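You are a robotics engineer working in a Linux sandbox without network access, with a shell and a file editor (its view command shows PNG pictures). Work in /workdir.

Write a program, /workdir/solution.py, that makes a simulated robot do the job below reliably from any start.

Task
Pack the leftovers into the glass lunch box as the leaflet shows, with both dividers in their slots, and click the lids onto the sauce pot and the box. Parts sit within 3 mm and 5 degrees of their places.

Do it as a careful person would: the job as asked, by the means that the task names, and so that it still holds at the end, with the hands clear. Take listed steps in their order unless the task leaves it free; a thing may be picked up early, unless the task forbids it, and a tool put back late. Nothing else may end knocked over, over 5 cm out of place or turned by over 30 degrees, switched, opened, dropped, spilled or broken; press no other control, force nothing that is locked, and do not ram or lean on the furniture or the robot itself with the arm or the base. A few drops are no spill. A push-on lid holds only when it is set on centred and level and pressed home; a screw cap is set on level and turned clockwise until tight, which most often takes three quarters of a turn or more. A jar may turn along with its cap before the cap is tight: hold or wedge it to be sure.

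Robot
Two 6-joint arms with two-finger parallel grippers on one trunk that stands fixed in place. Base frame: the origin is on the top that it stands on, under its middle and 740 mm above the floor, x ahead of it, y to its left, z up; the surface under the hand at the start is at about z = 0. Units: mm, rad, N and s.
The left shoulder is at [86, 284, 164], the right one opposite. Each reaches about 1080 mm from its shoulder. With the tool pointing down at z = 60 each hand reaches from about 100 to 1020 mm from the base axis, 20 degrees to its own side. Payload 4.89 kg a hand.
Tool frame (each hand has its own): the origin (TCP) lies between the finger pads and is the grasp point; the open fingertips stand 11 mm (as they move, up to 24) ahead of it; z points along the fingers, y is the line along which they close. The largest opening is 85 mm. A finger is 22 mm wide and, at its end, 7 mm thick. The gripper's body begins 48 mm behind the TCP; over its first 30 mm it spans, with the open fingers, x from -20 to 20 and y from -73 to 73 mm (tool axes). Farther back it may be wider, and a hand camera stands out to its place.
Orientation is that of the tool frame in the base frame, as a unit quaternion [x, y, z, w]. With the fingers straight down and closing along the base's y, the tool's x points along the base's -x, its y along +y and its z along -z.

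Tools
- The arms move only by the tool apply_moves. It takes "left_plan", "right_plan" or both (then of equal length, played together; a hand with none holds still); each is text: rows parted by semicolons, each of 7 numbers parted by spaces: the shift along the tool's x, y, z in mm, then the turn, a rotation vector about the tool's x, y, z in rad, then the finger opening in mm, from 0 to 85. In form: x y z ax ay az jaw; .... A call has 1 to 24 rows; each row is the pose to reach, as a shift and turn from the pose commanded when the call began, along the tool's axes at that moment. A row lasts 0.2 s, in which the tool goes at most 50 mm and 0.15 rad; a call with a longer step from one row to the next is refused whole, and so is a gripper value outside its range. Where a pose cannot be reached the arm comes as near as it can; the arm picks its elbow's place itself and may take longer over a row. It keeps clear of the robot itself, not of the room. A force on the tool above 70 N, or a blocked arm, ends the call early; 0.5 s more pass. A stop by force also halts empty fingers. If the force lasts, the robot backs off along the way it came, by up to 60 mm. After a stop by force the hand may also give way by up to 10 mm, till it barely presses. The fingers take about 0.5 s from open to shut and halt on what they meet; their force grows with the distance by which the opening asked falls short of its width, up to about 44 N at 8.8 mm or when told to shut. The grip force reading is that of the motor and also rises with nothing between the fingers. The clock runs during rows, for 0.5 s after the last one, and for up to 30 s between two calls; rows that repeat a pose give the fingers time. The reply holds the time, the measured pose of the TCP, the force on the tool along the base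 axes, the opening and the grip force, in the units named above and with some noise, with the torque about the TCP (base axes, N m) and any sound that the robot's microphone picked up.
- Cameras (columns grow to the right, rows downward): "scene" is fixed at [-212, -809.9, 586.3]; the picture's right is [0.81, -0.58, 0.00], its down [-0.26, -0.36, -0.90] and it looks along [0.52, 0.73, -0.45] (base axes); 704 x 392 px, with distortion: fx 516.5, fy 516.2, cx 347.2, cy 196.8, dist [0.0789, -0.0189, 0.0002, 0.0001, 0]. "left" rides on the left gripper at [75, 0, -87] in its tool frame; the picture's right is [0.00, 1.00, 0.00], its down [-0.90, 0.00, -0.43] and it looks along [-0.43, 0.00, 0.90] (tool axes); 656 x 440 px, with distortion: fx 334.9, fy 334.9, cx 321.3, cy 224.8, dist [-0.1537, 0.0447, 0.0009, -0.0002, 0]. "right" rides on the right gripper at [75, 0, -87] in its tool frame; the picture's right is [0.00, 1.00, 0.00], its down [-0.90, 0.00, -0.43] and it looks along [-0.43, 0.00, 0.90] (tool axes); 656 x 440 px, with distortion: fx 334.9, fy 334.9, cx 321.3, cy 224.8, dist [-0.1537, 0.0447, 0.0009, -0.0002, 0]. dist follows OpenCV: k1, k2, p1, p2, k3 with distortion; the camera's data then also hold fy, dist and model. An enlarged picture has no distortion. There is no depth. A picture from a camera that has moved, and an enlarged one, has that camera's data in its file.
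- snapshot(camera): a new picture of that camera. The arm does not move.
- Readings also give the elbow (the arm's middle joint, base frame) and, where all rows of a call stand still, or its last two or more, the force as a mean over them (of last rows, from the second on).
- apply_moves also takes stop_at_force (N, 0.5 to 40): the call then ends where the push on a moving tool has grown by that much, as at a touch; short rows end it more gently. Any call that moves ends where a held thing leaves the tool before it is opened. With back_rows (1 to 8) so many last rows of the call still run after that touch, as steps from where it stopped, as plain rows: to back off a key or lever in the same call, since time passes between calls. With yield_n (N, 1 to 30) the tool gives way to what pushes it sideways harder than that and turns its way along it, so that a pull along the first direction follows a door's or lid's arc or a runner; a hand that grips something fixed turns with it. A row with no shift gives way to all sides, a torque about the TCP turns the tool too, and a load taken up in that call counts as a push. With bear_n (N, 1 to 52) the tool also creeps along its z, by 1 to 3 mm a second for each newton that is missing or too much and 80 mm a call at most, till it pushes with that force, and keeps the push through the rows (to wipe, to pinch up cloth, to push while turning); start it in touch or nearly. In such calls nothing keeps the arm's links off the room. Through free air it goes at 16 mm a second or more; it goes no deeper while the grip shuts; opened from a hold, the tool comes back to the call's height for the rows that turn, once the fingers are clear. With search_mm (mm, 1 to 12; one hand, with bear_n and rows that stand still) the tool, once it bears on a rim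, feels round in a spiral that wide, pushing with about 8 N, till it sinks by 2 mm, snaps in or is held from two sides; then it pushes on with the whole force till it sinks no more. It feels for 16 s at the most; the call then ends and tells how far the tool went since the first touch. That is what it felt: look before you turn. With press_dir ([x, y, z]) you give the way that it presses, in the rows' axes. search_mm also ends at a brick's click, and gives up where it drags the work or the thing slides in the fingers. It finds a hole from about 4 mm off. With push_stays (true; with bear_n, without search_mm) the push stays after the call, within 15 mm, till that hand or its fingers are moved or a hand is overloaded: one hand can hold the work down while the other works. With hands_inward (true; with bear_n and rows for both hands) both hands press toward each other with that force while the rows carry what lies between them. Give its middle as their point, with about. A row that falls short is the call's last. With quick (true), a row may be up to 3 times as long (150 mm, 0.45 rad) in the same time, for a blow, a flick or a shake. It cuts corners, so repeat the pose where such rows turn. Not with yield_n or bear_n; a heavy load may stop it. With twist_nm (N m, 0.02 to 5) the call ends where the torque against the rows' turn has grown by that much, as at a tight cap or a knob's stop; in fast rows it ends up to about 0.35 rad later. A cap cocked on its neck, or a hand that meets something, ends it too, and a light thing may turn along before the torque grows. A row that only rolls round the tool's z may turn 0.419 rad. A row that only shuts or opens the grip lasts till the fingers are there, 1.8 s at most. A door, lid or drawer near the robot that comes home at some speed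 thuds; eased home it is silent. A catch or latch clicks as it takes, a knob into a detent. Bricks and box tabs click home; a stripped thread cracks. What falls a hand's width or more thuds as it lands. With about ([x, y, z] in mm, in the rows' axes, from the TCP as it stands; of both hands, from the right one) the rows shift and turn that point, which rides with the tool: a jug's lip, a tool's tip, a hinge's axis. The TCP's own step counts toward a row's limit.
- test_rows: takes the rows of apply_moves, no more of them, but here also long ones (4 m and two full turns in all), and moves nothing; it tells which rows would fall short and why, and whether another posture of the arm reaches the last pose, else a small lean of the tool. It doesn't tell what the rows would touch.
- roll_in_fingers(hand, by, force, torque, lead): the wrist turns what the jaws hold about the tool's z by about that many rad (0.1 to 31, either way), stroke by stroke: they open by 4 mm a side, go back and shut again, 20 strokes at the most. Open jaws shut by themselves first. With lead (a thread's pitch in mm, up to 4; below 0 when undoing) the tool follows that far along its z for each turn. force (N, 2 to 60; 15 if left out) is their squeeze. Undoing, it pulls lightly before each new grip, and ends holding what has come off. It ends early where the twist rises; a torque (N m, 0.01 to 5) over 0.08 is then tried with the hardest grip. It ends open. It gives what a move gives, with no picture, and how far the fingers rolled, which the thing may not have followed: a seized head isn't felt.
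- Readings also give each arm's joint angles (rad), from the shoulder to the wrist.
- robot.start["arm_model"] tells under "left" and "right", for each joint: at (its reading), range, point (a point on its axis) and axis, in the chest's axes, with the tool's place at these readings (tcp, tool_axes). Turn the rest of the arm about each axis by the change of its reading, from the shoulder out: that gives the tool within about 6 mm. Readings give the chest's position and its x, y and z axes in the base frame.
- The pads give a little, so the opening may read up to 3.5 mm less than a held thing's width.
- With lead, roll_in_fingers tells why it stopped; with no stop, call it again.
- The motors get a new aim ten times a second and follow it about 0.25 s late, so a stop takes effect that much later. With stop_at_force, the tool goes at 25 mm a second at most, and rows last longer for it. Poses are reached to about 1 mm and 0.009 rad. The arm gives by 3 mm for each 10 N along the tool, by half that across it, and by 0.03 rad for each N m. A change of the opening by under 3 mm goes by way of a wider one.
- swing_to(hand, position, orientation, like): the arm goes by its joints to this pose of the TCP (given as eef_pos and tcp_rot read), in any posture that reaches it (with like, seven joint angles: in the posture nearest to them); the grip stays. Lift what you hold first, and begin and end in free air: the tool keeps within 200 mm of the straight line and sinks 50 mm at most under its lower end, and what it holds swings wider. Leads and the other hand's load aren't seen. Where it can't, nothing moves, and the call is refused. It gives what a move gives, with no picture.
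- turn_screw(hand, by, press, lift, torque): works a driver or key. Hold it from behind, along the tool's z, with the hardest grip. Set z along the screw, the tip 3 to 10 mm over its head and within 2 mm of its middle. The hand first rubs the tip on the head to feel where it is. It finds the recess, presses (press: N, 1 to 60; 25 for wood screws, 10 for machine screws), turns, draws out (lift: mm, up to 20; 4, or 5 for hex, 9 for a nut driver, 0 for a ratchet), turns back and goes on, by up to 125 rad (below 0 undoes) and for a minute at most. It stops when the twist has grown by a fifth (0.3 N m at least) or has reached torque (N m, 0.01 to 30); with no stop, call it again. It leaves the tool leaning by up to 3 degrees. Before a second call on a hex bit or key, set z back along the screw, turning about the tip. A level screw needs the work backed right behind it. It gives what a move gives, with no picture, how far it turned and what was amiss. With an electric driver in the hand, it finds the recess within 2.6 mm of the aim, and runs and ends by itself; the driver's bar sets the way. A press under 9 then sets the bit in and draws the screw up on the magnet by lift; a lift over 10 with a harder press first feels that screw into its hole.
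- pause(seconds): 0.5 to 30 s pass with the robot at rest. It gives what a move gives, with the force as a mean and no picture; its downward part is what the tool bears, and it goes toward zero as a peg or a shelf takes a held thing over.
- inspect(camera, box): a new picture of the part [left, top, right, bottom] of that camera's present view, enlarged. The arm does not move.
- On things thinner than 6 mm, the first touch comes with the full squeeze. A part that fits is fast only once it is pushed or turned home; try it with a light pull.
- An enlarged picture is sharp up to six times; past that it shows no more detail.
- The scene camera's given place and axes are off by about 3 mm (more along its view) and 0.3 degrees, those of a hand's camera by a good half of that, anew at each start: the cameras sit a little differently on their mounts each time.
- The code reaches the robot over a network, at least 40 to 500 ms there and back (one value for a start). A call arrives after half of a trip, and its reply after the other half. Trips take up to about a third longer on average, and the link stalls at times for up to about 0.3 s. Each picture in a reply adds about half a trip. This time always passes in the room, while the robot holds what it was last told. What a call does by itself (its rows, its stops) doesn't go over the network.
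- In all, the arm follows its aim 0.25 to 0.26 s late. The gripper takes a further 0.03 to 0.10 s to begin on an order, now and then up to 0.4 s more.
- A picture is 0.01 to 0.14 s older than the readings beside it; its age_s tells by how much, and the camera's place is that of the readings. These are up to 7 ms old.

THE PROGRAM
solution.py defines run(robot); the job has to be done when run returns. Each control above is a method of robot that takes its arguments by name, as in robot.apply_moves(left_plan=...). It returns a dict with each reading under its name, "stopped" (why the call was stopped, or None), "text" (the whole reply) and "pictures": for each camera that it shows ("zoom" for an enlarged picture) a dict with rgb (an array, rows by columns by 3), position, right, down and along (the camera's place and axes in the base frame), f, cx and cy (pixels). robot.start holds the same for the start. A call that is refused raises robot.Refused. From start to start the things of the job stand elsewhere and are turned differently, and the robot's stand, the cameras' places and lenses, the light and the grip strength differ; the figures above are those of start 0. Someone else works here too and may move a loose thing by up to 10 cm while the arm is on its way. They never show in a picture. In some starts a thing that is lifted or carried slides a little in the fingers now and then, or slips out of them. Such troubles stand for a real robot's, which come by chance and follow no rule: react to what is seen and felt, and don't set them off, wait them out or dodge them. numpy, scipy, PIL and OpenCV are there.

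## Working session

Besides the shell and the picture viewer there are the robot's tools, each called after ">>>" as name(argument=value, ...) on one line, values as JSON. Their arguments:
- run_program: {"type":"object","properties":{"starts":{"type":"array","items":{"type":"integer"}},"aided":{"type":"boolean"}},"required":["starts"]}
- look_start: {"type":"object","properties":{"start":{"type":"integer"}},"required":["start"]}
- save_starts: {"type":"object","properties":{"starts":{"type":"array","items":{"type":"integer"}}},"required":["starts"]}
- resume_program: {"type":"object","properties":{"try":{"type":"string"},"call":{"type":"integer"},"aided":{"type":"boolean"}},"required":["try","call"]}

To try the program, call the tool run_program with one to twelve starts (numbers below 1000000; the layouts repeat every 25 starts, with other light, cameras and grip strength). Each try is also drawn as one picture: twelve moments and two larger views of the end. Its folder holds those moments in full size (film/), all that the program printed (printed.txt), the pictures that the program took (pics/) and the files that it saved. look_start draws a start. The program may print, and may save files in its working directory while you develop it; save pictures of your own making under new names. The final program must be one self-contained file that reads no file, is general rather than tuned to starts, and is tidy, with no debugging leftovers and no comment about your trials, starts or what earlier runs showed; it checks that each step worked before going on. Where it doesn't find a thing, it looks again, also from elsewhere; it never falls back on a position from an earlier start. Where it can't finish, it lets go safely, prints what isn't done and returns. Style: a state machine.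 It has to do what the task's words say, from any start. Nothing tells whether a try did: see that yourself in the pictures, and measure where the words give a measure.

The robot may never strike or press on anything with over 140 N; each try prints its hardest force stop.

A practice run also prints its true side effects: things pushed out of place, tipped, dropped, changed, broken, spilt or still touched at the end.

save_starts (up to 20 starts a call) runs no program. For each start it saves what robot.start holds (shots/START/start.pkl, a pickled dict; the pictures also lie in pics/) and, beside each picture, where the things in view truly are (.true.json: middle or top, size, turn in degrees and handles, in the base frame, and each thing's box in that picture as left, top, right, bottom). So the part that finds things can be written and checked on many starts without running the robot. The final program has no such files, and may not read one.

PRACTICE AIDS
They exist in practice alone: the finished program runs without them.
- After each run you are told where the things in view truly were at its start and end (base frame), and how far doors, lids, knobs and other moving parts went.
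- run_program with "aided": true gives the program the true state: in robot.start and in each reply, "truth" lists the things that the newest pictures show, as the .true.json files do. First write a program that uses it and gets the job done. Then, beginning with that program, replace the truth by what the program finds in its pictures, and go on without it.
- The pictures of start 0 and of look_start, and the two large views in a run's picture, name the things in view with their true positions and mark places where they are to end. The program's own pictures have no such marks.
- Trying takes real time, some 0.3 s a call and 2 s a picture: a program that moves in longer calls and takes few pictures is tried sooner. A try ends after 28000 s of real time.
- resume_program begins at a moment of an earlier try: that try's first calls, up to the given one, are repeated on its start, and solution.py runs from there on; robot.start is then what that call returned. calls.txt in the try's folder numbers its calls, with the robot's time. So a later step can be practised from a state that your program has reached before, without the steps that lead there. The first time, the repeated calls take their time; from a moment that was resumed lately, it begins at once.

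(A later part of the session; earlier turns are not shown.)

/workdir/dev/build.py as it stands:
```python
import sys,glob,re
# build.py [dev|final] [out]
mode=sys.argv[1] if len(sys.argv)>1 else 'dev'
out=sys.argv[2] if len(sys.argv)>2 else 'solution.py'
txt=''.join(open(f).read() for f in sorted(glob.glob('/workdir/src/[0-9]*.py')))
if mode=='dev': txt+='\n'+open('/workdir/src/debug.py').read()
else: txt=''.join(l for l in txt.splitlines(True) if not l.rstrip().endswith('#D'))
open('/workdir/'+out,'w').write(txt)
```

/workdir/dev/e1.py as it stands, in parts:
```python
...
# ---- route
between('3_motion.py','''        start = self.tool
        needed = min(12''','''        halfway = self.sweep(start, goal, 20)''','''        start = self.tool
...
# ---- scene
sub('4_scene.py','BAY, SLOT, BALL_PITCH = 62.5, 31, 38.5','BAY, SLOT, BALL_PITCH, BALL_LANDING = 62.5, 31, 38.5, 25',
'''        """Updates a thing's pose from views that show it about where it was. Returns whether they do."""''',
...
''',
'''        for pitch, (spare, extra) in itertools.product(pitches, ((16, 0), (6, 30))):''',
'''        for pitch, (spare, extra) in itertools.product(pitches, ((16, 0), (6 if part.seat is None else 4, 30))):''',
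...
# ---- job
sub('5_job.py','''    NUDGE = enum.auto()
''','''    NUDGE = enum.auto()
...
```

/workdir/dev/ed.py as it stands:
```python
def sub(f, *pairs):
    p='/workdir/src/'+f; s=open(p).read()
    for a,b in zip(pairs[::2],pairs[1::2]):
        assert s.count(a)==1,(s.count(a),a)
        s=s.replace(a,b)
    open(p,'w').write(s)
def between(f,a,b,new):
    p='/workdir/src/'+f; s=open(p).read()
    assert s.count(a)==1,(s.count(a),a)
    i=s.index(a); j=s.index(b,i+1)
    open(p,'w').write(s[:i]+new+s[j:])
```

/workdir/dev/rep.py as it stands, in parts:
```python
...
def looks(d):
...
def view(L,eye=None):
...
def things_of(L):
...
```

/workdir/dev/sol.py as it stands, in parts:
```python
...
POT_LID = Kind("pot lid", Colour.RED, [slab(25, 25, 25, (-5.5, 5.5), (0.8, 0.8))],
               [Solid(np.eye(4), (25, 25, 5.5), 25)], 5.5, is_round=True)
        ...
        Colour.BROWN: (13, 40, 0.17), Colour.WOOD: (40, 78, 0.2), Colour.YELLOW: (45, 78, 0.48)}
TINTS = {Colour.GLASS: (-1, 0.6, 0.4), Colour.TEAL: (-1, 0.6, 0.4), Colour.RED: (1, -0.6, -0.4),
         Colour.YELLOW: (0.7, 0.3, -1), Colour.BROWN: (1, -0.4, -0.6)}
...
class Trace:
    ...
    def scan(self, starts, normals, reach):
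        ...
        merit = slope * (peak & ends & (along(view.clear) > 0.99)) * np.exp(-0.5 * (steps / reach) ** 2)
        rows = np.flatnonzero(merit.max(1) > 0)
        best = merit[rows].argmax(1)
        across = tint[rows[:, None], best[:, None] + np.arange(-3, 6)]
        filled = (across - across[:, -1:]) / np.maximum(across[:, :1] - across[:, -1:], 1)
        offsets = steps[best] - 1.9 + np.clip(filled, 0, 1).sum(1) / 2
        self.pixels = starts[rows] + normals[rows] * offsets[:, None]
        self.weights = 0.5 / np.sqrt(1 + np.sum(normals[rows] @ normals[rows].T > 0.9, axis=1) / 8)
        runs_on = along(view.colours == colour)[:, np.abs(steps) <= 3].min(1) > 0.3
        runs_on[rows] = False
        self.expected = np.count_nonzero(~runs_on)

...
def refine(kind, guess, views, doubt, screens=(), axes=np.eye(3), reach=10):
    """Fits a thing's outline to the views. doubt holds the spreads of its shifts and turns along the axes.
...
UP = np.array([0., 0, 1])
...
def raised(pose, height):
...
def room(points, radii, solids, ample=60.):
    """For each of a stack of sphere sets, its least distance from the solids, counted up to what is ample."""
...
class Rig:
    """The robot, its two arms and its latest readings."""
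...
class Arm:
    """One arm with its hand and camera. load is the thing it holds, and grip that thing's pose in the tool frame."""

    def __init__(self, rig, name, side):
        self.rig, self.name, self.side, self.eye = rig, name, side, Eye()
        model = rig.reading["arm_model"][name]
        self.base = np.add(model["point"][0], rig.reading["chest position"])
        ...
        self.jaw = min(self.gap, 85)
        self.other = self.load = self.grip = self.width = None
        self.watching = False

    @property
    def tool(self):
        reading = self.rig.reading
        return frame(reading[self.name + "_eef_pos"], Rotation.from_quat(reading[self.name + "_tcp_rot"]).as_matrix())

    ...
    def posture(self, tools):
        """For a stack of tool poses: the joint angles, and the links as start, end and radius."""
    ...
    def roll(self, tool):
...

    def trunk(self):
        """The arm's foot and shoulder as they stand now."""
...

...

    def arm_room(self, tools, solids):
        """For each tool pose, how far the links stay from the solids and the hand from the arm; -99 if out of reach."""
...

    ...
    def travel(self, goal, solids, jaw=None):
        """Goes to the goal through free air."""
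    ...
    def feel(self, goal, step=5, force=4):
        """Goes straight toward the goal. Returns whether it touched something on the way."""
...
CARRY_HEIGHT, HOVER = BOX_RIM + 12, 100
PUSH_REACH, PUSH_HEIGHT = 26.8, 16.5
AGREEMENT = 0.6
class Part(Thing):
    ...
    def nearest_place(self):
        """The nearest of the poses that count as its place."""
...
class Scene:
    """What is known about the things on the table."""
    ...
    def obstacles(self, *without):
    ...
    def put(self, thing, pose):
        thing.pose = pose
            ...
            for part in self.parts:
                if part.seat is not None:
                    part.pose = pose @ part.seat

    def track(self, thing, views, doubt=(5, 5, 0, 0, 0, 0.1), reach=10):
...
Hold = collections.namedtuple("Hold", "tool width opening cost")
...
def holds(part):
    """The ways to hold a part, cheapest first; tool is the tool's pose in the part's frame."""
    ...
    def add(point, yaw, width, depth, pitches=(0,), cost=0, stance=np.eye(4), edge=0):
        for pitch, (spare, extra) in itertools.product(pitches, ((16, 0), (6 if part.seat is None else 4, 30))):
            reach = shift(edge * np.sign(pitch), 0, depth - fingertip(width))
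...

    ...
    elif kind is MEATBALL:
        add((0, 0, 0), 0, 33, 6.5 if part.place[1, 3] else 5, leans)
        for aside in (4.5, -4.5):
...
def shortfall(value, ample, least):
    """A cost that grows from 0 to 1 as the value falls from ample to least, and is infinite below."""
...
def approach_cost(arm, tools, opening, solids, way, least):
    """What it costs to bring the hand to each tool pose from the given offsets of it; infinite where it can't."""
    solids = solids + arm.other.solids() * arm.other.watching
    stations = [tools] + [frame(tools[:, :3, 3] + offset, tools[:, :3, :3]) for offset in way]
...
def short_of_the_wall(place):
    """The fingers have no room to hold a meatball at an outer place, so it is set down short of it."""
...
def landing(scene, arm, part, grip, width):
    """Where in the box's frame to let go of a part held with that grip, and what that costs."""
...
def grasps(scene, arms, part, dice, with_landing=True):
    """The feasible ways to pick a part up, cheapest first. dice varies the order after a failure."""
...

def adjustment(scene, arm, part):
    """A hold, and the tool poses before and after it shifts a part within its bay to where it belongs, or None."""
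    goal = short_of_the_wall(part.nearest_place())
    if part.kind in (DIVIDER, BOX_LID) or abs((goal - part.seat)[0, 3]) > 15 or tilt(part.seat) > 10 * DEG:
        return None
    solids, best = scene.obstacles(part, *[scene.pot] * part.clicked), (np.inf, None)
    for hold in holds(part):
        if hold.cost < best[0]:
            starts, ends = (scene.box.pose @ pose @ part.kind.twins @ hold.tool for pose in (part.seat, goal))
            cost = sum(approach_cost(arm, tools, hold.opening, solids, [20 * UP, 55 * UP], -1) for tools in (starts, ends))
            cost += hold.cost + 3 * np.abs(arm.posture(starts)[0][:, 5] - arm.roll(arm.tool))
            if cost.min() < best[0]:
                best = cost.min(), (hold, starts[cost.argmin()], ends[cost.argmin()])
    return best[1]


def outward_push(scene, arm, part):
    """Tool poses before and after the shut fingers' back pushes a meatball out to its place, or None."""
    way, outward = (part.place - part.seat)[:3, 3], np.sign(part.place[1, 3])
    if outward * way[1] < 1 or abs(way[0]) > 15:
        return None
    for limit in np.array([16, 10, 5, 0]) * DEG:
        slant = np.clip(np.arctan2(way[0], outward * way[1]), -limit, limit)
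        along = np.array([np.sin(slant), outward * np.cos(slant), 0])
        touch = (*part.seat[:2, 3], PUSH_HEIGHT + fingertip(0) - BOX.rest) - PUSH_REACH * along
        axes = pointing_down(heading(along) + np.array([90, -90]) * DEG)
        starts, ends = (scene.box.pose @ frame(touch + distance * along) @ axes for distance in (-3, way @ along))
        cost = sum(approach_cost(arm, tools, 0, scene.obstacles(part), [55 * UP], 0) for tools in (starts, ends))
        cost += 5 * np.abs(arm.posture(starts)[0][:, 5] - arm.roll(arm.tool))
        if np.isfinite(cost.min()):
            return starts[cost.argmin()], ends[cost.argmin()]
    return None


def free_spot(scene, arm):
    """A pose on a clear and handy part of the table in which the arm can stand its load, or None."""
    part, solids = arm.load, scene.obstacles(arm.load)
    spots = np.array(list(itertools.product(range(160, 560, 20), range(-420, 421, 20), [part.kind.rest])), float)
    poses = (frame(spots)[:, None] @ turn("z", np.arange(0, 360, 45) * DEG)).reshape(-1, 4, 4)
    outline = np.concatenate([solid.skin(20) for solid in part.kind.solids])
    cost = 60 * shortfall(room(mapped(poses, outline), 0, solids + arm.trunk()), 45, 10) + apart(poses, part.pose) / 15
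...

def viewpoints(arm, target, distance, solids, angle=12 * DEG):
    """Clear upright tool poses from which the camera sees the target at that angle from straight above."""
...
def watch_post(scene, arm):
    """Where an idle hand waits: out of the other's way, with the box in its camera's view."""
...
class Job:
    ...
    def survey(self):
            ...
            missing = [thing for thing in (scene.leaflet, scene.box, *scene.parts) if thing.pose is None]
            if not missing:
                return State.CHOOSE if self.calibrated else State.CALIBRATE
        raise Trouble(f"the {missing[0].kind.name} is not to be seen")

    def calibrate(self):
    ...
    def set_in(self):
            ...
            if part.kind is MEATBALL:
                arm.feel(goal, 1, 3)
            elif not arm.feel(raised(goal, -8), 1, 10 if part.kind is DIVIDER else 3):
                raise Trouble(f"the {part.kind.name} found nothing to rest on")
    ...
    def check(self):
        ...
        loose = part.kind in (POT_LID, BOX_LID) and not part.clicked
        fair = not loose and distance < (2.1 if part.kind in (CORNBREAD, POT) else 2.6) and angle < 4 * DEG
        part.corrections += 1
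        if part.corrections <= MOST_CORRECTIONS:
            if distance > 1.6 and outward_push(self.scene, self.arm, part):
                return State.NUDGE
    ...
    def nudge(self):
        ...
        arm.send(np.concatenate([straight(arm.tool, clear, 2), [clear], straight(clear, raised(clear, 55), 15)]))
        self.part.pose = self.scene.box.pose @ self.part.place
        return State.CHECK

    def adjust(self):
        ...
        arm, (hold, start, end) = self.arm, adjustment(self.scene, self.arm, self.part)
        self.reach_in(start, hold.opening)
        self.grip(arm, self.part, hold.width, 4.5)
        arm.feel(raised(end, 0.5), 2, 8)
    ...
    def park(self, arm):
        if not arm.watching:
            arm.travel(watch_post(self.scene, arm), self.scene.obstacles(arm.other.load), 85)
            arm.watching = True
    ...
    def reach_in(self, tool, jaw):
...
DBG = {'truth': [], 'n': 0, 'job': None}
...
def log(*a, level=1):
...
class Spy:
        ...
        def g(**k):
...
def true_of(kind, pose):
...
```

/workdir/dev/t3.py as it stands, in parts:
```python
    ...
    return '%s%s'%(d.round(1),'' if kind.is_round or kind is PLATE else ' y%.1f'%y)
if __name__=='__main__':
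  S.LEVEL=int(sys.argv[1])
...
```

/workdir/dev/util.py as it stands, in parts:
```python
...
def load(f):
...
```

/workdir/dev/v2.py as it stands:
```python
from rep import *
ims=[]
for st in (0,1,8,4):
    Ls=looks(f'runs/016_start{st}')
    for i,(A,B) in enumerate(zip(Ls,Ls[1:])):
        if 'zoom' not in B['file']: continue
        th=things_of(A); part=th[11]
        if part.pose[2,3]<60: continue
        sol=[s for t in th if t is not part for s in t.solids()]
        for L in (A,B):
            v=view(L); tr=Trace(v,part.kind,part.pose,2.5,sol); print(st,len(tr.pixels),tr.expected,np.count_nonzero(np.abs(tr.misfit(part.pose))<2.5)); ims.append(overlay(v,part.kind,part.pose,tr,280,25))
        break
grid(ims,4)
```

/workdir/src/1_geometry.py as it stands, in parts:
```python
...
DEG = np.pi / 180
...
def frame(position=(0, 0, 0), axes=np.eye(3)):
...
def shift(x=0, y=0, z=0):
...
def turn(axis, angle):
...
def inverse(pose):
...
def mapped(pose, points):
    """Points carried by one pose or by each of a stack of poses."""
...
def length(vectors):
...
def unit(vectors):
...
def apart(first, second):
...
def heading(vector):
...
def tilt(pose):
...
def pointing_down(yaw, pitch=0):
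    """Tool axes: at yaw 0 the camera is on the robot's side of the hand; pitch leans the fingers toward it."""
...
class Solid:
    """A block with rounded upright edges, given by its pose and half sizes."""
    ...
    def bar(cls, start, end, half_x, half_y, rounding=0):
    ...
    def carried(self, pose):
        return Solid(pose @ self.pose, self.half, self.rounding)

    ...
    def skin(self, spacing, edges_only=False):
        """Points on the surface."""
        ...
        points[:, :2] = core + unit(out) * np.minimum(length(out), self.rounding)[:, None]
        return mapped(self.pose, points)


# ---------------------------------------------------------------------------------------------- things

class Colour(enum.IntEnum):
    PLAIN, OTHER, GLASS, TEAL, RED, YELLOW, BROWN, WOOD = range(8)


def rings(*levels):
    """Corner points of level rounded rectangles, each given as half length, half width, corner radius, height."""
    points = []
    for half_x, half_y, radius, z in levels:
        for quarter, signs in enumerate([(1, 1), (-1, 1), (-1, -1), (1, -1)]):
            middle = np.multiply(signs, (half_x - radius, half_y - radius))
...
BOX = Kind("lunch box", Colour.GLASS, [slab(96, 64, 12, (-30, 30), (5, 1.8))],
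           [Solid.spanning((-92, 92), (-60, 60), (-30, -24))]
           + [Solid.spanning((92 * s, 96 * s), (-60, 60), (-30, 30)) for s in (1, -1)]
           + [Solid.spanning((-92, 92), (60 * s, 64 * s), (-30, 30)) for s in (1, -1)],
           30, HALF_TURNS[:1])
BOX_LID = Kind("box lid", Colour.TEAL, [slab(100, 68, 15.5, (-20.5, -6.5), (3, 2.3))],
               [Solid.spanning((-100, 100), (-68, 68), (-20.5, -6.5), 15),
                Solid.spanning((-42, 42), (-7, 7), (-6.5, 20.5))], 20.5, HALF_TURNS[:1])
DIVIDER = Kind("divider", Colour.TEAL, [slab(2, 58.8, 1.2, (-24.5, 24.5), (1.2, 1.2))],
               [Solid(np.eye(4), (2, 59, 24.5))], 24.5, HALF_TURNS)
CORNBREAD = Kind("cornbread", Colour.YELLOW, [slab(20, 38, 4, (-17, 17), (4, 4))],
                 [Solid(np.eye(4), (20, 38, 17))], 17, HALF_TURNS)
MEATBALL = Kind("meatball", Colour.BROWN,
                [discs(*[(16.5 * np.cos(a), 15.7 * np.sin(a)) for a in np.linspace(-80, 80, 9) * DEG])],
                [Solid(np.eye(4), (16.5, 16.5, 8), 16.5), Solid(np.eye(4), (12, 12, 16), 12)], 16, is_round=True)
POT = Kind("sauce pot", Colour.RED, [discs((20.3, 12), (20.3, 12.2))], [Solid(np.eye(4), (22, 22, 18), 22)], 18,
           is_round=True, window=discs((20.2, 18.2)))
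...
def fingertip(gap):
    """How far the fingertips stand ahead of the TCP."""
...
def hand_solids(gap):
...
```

View /workdir/pics/a.png

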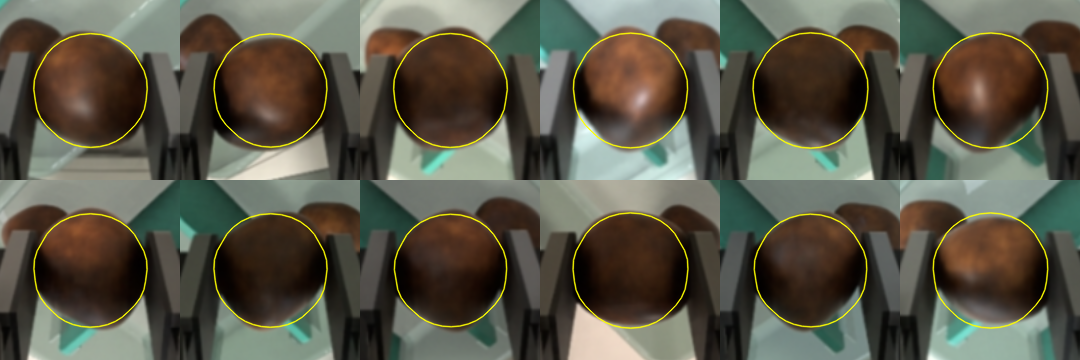

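```bash
cd /workdir; cat > dev/v4.py <<'EOF'
import glob,re,sys,numpy as np
V=lambda l:[np.array([float(x) for x in g.split()]) for g in re.findall(r'\[([^\]]*)\]',l)]
f=lambda a:'%.1f,%.1f'%tuple(a[:2])
D=[]
for d in sorted(glob.glob(f'runs/{sys.argv[1]}_start*')):
    L=[l for l in open(d+'/log.txt') if 'SEAT meat' in l or 'pushed to' in l]; o=[]
    for a,b,c in zip(L,L[1:],L[2:]):
        if 'pushed' in b and 'SEAT' in c and 'SEAT' in a:
            s=np.array([1,-np.sign(V(a)[0][1]),1]); t=V(c)[-1]*s
            o.append(f"{f(V(a)[0]*s)} arm {f(V(b)[0])} > {f(V(c)[0]*s)} T {f(t)}"); D.append([*(V(c)[0]*s)[:2],*t[:2]])
    print(d[-2:],' | '.join(o))
D=np.array(D); print(D.mean(0),D.std(0),(D[:,:2]-D[:,2:]).std(0))
EOF
python3 dev/v4.py 016
```

```text
t0 -0.6,-11.2 arm -0.5,-0.2 > -0.3,1.2 T -0.5,1.2 | -0.4,-13.1 arm 0.3,0.3 > -1.9,1.2 T -0.4,-0.4
t1 -1.5,-12.3 arm 0.3,0.3 > -0.3,1.7 T -0.1,1.4 | -0.1,-10.6 arm -0.4,0.4 > -0.3,0.3 T -0.3,0.6
10 0.0,-13.3 arm 0.0,0.5 > -0.6,-0.2 T 0.3,-0.3 | -1.1,-10.6 arm 1.2,-0.3 > -0.3,0.2 T 0.4,0.1
11 -0.6,-12.0 arm -0.8,0.0 > 0.9,-0.5 T 1.8,-0.6 | -0.7,-10.0 arm -0.0,0.2 > -1.1,0.5 T 0.2,0.6
13 1.7,-13.1 arm 0.5,-0.6 > 0.7,0.9 T 1.1,1.5 | 0.5,-12.2 arm 0.7,0.2 > -0.8,1.3 T -0.1,1.8
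t2 1.0,-13.5 arm -0.1,-0.6 > -0.3,2.1 T 0.0,2.3 | 0.7,-12.8 arm 0.0,-1.2 > 3.4,-1.7 T 2.8,-1.4 | 3.4,-1.7 arm -0.3,0.5 > 2.1,1.0 T 1.9,1.6
t4 -1.1,-12.9 arm 0.8,0.1 > -0.3,-0.1 T 0.2,-0.1 | 1.0,-12.9 arm 0.5,-0.8 > -0.7,0.2 T -0.2,0.2
t5 0.2,-12.3 arm 0.6,-0.6 > 0.1,-0.2 T -0.3,0.1 | -0.8,-11.4 arm 0.0,0.7 > 0.8,1.7 T 2.0,1.5
t6 -0.2,-14.5 arm -0.8,-0.2 > -1.4,0.6 T -1.5,-0.1 | 0.5,-12.5 arm -0.5,-0.3 > 0.9,0.3 T 2.1,0.9
t7 2.6,-13.6 arm -0.4,0.2 > 0.2,2.1 T -0.4,1.2 | 0.8,-12.7 arm -0.1,-0.1 > 0.3,0.5 T 1.1,0.9
t8 -1.5,-11.6 arm 0.3,0.1 > -1.0,1.3 T 0.2,1.6 | -0.9,-11.8 arm -0.0,-0.0 > -1.2,-0.4 T -0.2,-1.6
t9 -1.2,-14.7 arm -0.1,-0.8 > 0.1,0.5 T 0.5,-1.0 | 0.5,-15.8 arm 0.1,-0.1 > 1.3,0.8 T 2.9,0.9
[0.012 0.612 0.54  0.516] [1.12794326 0.86501792 1.10199819 1.0137771 ] [0.63278432 0.61284908]
```

```bash
cd /workdir; awk '$1>=263 && $1<=279' runs/016_start7/log.txt | cut -c1-250 | sed 's/ F \[.*//' | head -9; grep -h " test " runs/016_start{0,1,2,4,5,8,9,10,11,13}/log.txt | grep -v "every row is in reach" | cut -c1-200 | awk 'NR%4==1' | head -8; python3 - <<'EOF'
import glob,re,numpy as np
V=lambda l:[np.array([float(x) for x in g.split()]) for g in re.findall(r'\[([^\]]*)\]',l)]
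D={}
for f in glob.glob('/workdir/runs/01[456]_start*/log.txt'):
    for l in open(f):
        if ' SEAT ' in l and 'TRUE' in l: D.setdefault(l.split()[2],[]).append((V(l)[0]-V(l)[1])[:2])
for k,v in D.items(): print(k,len(v),np.mean(v,0).round(2),np.std(v,0).round(2))
EOF
```

```text
263 mv l 485.0 6 [221.9, 298.2, 85.4]
263 STATE PICK cornbread 485.0
264 mv l 490.3 18 [283.8, 318.5, 210.6]
265 mv l 494.8 18 [339.7, 340.4, 330.7]
266 test right hand would fall short: row 10, 11, 12, 13 (row 10: the arm would meet the other arm; short by 74.0 mm and 0.105 rad; no clear posture reaches the last pose from here)
267 test right hand would fall short: row 10, 11, 12, 13 (row 10: the arm would meet the other arm; short by 81.0 mm and 0.227 rad; no clear posture reaches the last pose from here)
268 test right hand would fall short: row 10, 11, 12, 13 (row 10: the arm would meet the other arm; short by 74.0 mm and 0.105 rad; no clear posture reaches the last pose from here)
269 test right hand would fall short: row 10, 11, 12, 13 (row 10: the arm would meet the other arm; short by 81.0 mm and 0.227 rad; no clear posture reaches the last pose from here)
270 test right hand would fall short: row 9, 10, 11, 12, 13 (row 9: the arm would meet the other arm; short by 11.0 mm and 0.035 rad; no clear posture reaches the last pose from here; it does with the tool turned by [0.175, 0.175, -0.07] rad about th
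137 test right hand would fall short: row 10, 11, 12, 13 (row 10: the arm would meet the other arm; short by 76.0 mm and 0.035 rad; no clear posture reaches the last pose from here)
141 test right hand would fall short: row 10, 11, 12, 13 (row 10: the arm would meet the other arm; short by 79.0 mm and 0.035 rad; no clear posture reaches the last pose from here)
145 test right hand would fall short: row 10, 11, 12, 13 (row 10: the arm would meet the other arm; short by 78.0 mm and 0.052 rad; no clear posture reaches the last pose from here)
149 test right hand would fall short: row 10, 11, 12, 13 (row 10: the arm would meet the other arm; short by 23.0 mm and 0.0 rad; no clear posture reaches the last pose from here)
153 test right hand would fall short: row 9, 10, 11, 12, 13 (row 9: the arm would meet the other arm; short by 40.0 mm and 0.017 rad; no clear posture reaches the last pose from here)
157 test right hand would fall short: row 10, 11, 12, 13 (row 10: the arm would meet the other arm; short by 81.0 mm and 0.035 rad; no clear posture reaches the last pose from here)
161 test right hand would fall short: row 10, 11, 12, 13 (row 10: the arm would meet the other arm; short by 26.0 mm and 0.0 rad; no clear posture reaches the last pose from here)
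165 test right hand would fall short: row 9, 10, 11, 12, 13 (row 9: the arm would meet the other arm; short by 37.0 mm and 0.017 rad; no clear posture reaches the last pose from here)
divider 63 [-0.06 -0.3 ] [0.43 0.81]
meatball 144 [-0.28  0.43] [0.59 3.66]
cornbread 22 [ 0.   -0.01] [0.43 0.34]
sauce 13 [0.04 0.05] [0.4  0.56]
pot 14 [0.11 0.17] [0.6 0.4]
box 10 [-0.72 -0.44] [0.93 0.8 ]
```

```bash
cd /workdir/dev; cat > e2.py <<'EOF'
from ed import *
sub('1_geometry.py','''        return Solid(pose @ self.pose, self.half, self.rounding)''','''        return type(self)(pose @ self.pose, self.half, self.rounding)''',
'''        return mapped(self.pose, points)

''','''        return mapped(self.pose, points)


class Sphere(Solid):
    """A ball whose radius is the rounding."""

    def distance(self, points):
        return length(points - self.pose[:3, 3]) - self.rounding

    def hides(self, eye, points, margin):
        share = np.clip((points - eye) @ (self.pose[:3, 3] - eye) / length(points - eye) ** 2, 0, 1)
        return self.distance(eye + share[:, None] * (points - eye)) < margin + 1

''',
'''                [Solid(np.eye(4), (16.5, 16.5, 8), 16.5), Solid(np.eye(4), (12, 12, 16), 12)], 16, is_round=True)''',
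'''                [Sphere(np.eye(4), (16.8, 16.8, 16), 16.8)], 16, is_round=True)''')
sub('2_vision.py','Colour.RED: (1, -0.6, -0.4)','Colour.RED: (1, -1.4, 0.4)',
'''        runs_on = along(view.colours == colour)[:, np.abs(steps) <= 3].min(1) > 0.3
        runs_on[rows] = False
        self.expected = np.count_nonzero(~runs_on)''','''        bare = along(view.colours == colour)[:, np.abs(steps + 2.5) <= 0.5].min(1) < 0.3
        bare[rows] = False
        self.expected = len(rows) + np.count_nonzero(bare)''')
sub('3_motion.py','''        self.other = self.load = self.grip = self.width = None''','''        self.other = self.load = self.grip = self.width = self.post = None''',
'''    """One arm with its hand and camera. load is the thing it holds, and grip that thing's pose in the tool frame."""''',
'''    """One arm with its hand and camera.

    load is the thing it holds, and grip that thing's pose in the tool frame; post is where it waits and watches.
    """''')
between('3_motion.py','    def trunk(self):','    def arm_room(','''    def solids(self, tool=None):
        """The arm from its foot to its fingers, as it stands or with the tool at the given pose."""
        tool, foot = self.tool if tool is None else tool, self.base * (1, 1, 0)
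        links = [(start[0], end[0], radius) for start, end, radius in self.posture(tool[None])[1]]
        bars = [(foot, self.base * (1, 1, 0.25), 76), (foot, self.base + 70 * UP, 62),
                (self.base, self.base + 1.5 * (links[0][0] - self.base), 62)]
        bars += [(start - radius * unit(end - start), end + radius * unit(end - start), radius)
                 for start, end, radius in links]
        return ([Solid.bar(start, end, radius, radius, radius) for start, end, radius in bars]
                + [solid.carried(tool) for solid in hand_solids(self.gap)])

''')
sub('4_scene.py','''    solids = solids + arm.other.solids() * arm.other.watching''','''    solids = solids + arm.other.solids(arm.other.post)''',
'PUSH_REACH, PUSH_HEIGHT = 26.8, 16.5','PUSH_REACH, PUSH_HEIGHT = 27.4, 16.5',
'''        add((0, 0, 0), 0, 33, 6.5 if part.place[1, 3] else 5, leans)''','''        add((0, 0, 0), 0, 33, 6.5 if part.place[1, 3] else 3, leans)''',
'''        if part.seat is not None:
            add((0, 0, 0), 0, 33, 0.5, cost=150)
''','',
'''((16, 0), (6 if part.seat is None else 4, 30))''','''((16, 0), (6, 30))''')
between('4_scene.py','def adjustment(','def viewpoints(','''def adjustment(scene, arm, part):
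    """A hold, and the tool poses before and after it shifts a part within its bay to where it belongs, or None.

    Where the hand has no room to come down right over the part, the closing fingers do the shifting.
    """
    goal, twins = scene.box.pose @ short_of_the_wall(part.nearest_place()), part.kind.twins
    error = (part.pose - goal)[:3, 3]
    if part.kind in (DIVIDER, BOX_LID) or abs((part.place - part.seat)[0, 3]) > 15 or part.error()[1] > 20 * DEG:
        return None
    choices = [hold for hold in holds(part) if hold.cost <= 30 and tilt(hold.tool) > 179 * DEG]
    if part.kind is MEATBALL:
        goal = frame(goal[:3, 3], scene.box.pose[:3, :3])
        twins = turn("z", np.add.outer((0, 180), np.outer((1, -1), (5, 25, 36, 40, 43, 46, 49))).ravel() * DEG)
        choices = [Hold(pointing_down(0) @ shift(z=-fingertip(33) - high), 2 * np.sqrt(16.5 ** 2 - high ** 2), opening,
                        high) for high in (0, 5, 8) for opening in (37, 40, 44)]
    solids, best = scene.obstacles(*[scene.pot] * part.clicked), (np.inf, None)
    for hold in choices:
        ends = goal @ twins @ hold.tool
        cost = approach_cost(arm, ends, round(hold.width) + 3, scene.obstacles(part, scene.pot), [20 * UP], 0)
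        cost += hold.cost + 2 * np.abs(arm.posture(ends)[0][:, 5] - arm.roll(arm.tool))
        ends, cost = ends[np.isfinite(cost)], cost[np.isfinite(cost)]
        for share in (1, 0.5, 0) if len(ends) else ():
            starts, left = frame(share * error) @ ends, (1 - share) * np.abs(ends[:, :3, 0] @ error)
            total = cost + 2 * approach_cost(arm, starts, hold.opening, solids, [20 * UP, 55 * UP], 0) + 8 * left ** 2
            if total.min() < best[0]:
                best = total.min(), (hold, starts[total.argmin()], ends[total.argmin()])
    return best[1]


def outward_push(scene, arm, part):
    """Tool poses before and after the shut fingers' back pushes a meatball out toward its place, or None.

    A long push stops short, which leaves the next one some way on which to steer.
    """
    way, outward = (part.place - part.seat)[:3, 3], np.sign(part.place[1, 3])
    if outward * way[1] < 0.8 or abs(way[0]) > 15:
        return None
    short = 5 if outward * way[1] > 8.5 else 0
    for limit in np.arange(28, -1, -4) * DEG:
        slant = np.clip(np.arctan2(way[0], outward * way[1] - short), -limit, limit)
        along = np.array([np.sin(slant), outward * np.cos(slant), 0])
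        touch = (*part.seat[:2, 3], PUSH_HEIGHT + fingertip(0) - BOX.rest) - PUSH_REACH * along
        axes = pointing_down(heading(along) + np.array([90, -90]) * DEG)
        starts, ends = (scene.box.pose @ frame(touch + reach * along) @ axes for reach in (-3, way @ along - short))
        cost = sum(approach_cost(arm, tools, 0, scene.obstacles(part), [55 * UP], 1.5 * bool(limit))
                   for tools in (starts, ends))
        cost += 5 * np.abs(arm.posture(starts)[0][:, 5] - arm.roll(arm.tool))
        if np.isfinite(cost.min()):
            return starts[cost.argmin()], ends[cost.argmin()]
    return None


def free_spot(scene, arm):
    """A pose on a clear and handy part of the table in which the arm can stand its load, or None."""
    part, solids = arm.load, scene.obstacles(arm.load)
    spots = np.array(list(itertools.product(range(160, 560, 20), range(-420, 421, 20), [part.kind.rest])), float)
    poses = (frame(spots)[:, None] @ turn("z", np.arange(0, 360, 45) * DEG)).reshape(-1, 4, 4)
    outline, upright = np.concatenate([solid.skin(20) for solid in part.kind.solids]), holds(part)[0].tool
    cost = 60 * shortfall(room(mapped(poses, outline), 0, solids + arm.solids()[:3]), 45, 20)
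    cost += apart(poses, part.pose) / 15
    poses, cost = poses[np.argsort(cost)[:1200]], np.sort(cost)[:1200]
    handy = [[each.arm_room(raised(poses @ upright, height), solids + each.other.solids(each.other.post))
              for height in (0, HOVER)] for each in (arm, arm.other)]
    cost += 60 * shortfall(np.min(handy, 1).max(0), 60, 35)
    poses, cost = poses[np.argsort(cost)[:300]], np.sort(cost)[:300]
    cost += approach_cost(arm, poses @ inverse(arm.grip), 85, solids, [CARRY_HEIGHT * UP], 3)
    return poses[cost.argmin()] if np.isfinite(cost.min()) else None


''')
sub('5_job.py','''            if not missing:
''','''            if not missing:
                for arm in self.rig.arms:
                    arm.post = watch_post(scene, arm)
''',
'''            arm.travel(watch_post(self.scene, arm), self''','''            arm.travel(arm.post, self''',
'''                arm.feel(goal, 1, 3)
''','''                arm.feel(raised(goal, part.place[2, 3] - self.landing[2, 3] - 1.5), 0.7, 2)
''',
'''            if distance > 1.6 and outward_push''','''            if distance > 1.5 and outward_push''',
'''distance < (2.1 if part.kind in (CORNBREAD, POT) else 2.6) and angle''','''distance < (2.6 if part.kind is DIVIDER else 2.1) and angle''',
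'''        self.part.pose = self.scene.box.pose @ self.part.place
''','''        self.part.pose = frame((end - start)[:3, 3] * (1 - 3 / apart(start, end))) @ self.part.pose
''',
'''        self.reach_in(start, hold.opening)
''','''        log('  NOTE adjust', hold.opening, hold.cost, (inverse(self.scene.box.pose) @ start)[:3, 3].round(1), round(heading((inverse(self.scene.box.pose) @ start)[:3, 0]) / DEG))  #D
        self.reach_in(start, hold.opening)
''')
EOF
python3 e2.py; cd ..; python3 dev/build.py dev dev/sol.py; python3 dev/v2.py | tr '\n' ';'; cat > dev/v5.py <<'EOF'
from rep import *
S.LEVEL=0
def setup(run,st,n):
    class R: start=pickle.load(open(f'/workdir/shots/{st%25}/start.pkl','rb'))
    rig=Rig(R); sc=Scene(); L=[L for L in looks(f'/workdir/runs/{run}_start{st}') if L['n']>=n][0]
    for t,(name,pose) in zip(sc.things,L['things']): t.pose=pose
    for a in rig.arms:
        T=a.post=watch_post(sc,a); put(a,T)
    return rig,sc
def put(a,T): a.rig.reading[a.name+'_eef_pos']=T[:3,3]; a.rig.reading[a.name+'_tcp_rot']=Rotation.from_matrix(T[:3,:3]).as_quat()
if __name__=='__main__':
    for st,n in ((7,216),(6,240)):
        rig,sc=setup('016',st,n); p=sc.cornbread; t=time.time()
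        g=grasps(sc,rig.arms,p,np.zeros)[0]; a=g.arm; p.pose=p.pose@g.twin; put(a,raised(p.pose@g.hold.tool,70)); a.load,a.grip=p,inverse(g.hold.tool)
        p.pose=free_spot(sc,a); a.load=None; h=grasps(sc,rig.arms,p,np.zeros)[0]; print(st,a.name,round(g.cost),p.pose[:2,3],h.arm.name,round(h.cost),time.time()-t)
    p=sc.meatballs[2]
    for b in sc.meatballs[:2]: b.pose=sc.box.pose@b.place
    for e in [(0,3),(3,0),(-3,0),(2.5,-2.5),(.8,4),(5,1),(-8,0)]:
        p.seat=shift(*e)@p.place; p.pose=sc.box.pose@p.seat; t=time.time(); r=adjustment(sc,rig.arms[1],p)
        if r: s=inverse(sc.box.pose)@r[1]; print(e,r[0][1:],(s[:2,3]-p.place[:2,3]).round(1),round(heading(s[:3,0])/DEG),round(time.time()-t,1))
        else: print(e,None)
    for p in (sc.cornbread,sc.pot):
        p.seat=shift(2,2)@p.place@turn('z',.06); p.pose=sc.box.pose@p.seat; t=time.time(); r=adjustment(sc,rig.arms[1],p);s=inverse(sc.box.pose)@r[1]; print(r[0][1:],(s[:2,3]-p.place[:2,3]).round(1),round(heading(s[:3,0])/DEG),round(time.time()-t,1))
EOF
python3 dev/v5.py
```

```text
0 106 106 102;0 54 54 43;1 104 105 40;1 43 43 26;8 102 102 83;8 57 58 20;4 114 114 105;4 67 67 38;7 left 244 [340. 200.] left 16 1.7522764205932617
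6 left 23 [360. 160.] left 19 2.007755756378174
(0, 3) (np.float64(28.861739379323623), 37, 8) [0. 3.] 49 0.6
(3, 0) (np.float64(28.861739379323623), 37, 8) [1.5 0. ] 46 0.6
(-3, 0) (np.float64(28.861739379323623), 37, 8) [-1.5  0. ] 46 0.6
(2.5, -2.5) (np.float64(28.861739379323623), 37, 8) [ 1.2 -1.2] 46 0.6
(0.8, 4) (np.float64(28.861739379323623), 37, 8) [0.8 4. ] -49 0.6
(5, 1) (np.float64(28.861739379323623), 37, 8) [2.5 0.5] -43 0.6
(-8, 0) (np.float64(28.861739379323623), 40, 8) [-0.  0.] 46 0.6
(76, 85, 0.0) [2. 2.] 0 0.1
(43, 59, 0.0) [2. 2.] 13 0.2
```

```bash
cd /workdir/dev; python3 - <<'EOF'
from ed import *
sub('4_scene.py','''            total = cost + 2 * approach_cost(arm, starts, hold.opening, solids, [20 * UP, 55 * UP], 0) + 8 * left ** 2
''','''            total = 3 * approach_cost(arm, raised(starts, 3), hold.opening, solids, [20 * UP, 50 * UP], 0.5)
            total += cost + 8 * left ** 2
''')
sub('5_job.py','hold.width, 4.5)','hold.width, 5.5)')
EOF
cd ..; python3 dev/build.py dev dev/sol.py; python3 dev/v5.py | sed -n 3,9p | sed 's/np.float64(\(....\)[0-9]*)/\1/' | tr '\n' ';'; cat > dev/v6.py <<'EOF'
from rep import *
E={}
for d in sorted(glob.glob('/workdir/runs/016_*')):
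    if d[-2:] in('t6','t7'): continue
    Ls=looks(d); done=0
    for i,(A,B) in enumerate(zip(Ls[14:],Ls[15:])):
        th=things_of(A); box=th[3]; sol=lambda w:[s for t in th if t is not w for s in t.solids()]; DBG['truth']=A['truth']
        for part in th[10:12]:
            if part.pose is None or length((part.pose-A['tool'])[:2,3])>(12 if part.pose[2,3]!=24 else 60) or not true_of(part.kind,part.pose): continue
            t=true_of(part.kind,part.pose); R=A['tool'][:3,:3]
            if 'zoom' in B['file'] and part.pose[2,3]>70:
                done+=part.kind is POT_LID
                if done>1: continue
                a,b=view(A),view(B); b.slack=.8
                box.pose=refine(BOX,box.pose,[a],(1,1,0,0,0,.01),sol(box),reach=6)[0]
                seen,q=refine(BOX,box.pose,[b],(5,5,0,0,0,0),sol(box)); b.mount=box.pose@inverse(seen)@b.mount
                pose,q=refine(part.kind,part.pose,[a,b],(.6,.5,.8,.004,.007,0),sol(part),R); tag='held'
            elif part.pose[2,3]<30 and A['gap']>55: pose,q=refine(part.kind,part.pose,[view(A)],(3,3,0,0,0,0),sol(part)); tag='lying'
            else: continue
            if q is not None: E.setdefault((part.kind.name,tag),[]).append([*((pose[:3,3]-t['centre'])@R),q])
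for k,v in E.items(): v=np.array(v); print(k,len(v),v.mean(0).round(2),v.std(0).round(2),v[:,3].min().round(2),np.abs(v).max(0).round(1))
EOF
python3 dev/v6.py
```

```text
(0, 3) (28.8, 37, 8) [0. 3.] 46 0.6;(3, 0) (28.8, 37, 8) [1.5 0. ] 43 0.6;(-3, 0) (28.8, 37, 8) [-1.5  0. ] 43 0.6;(2.5, -2.5) (28.8, 37, 8) [-0.  0.] 46 0.6;(0.8, 4) (28.8, 37, 8) [0.8 4. ] -46 0.6;(5, 1) (28.8, 37, 8) [2.5 0.5] -43 0.6;(-8, 0) (28.8, 40, 8) [-0.  0.] 46 0.6;('sauce pot', 'lying') 20 [ 0.47 -0.22  0.    0.98] [0.52 0.61 0.   0.04] 0.85 [1.5 1.1 0.  1. ]
('sauce pot', 'held') 10 [0.4  0.06 0.54 1.  ] [0.55 0.53 0.3  0.  ] 0.99 [1.7 0.8 1.  1. ]
('pot lid', 'lying') 20 [ 0.16 -0.11  0.5   0.99] [0.66 0.55 0.   0.01] 0.96 [1.5 1.1 0.5 1. ]
('pot lid', 'held') 10 [ 0.4  -0.01  0.22  0.96] [0.56 0.54 0.51 0.02] 0.93 [1.4 1.2 0.9 1. ]
```

```bash
cd /workdir; python3 dev/build.py dev
```

```text
(no output)
```

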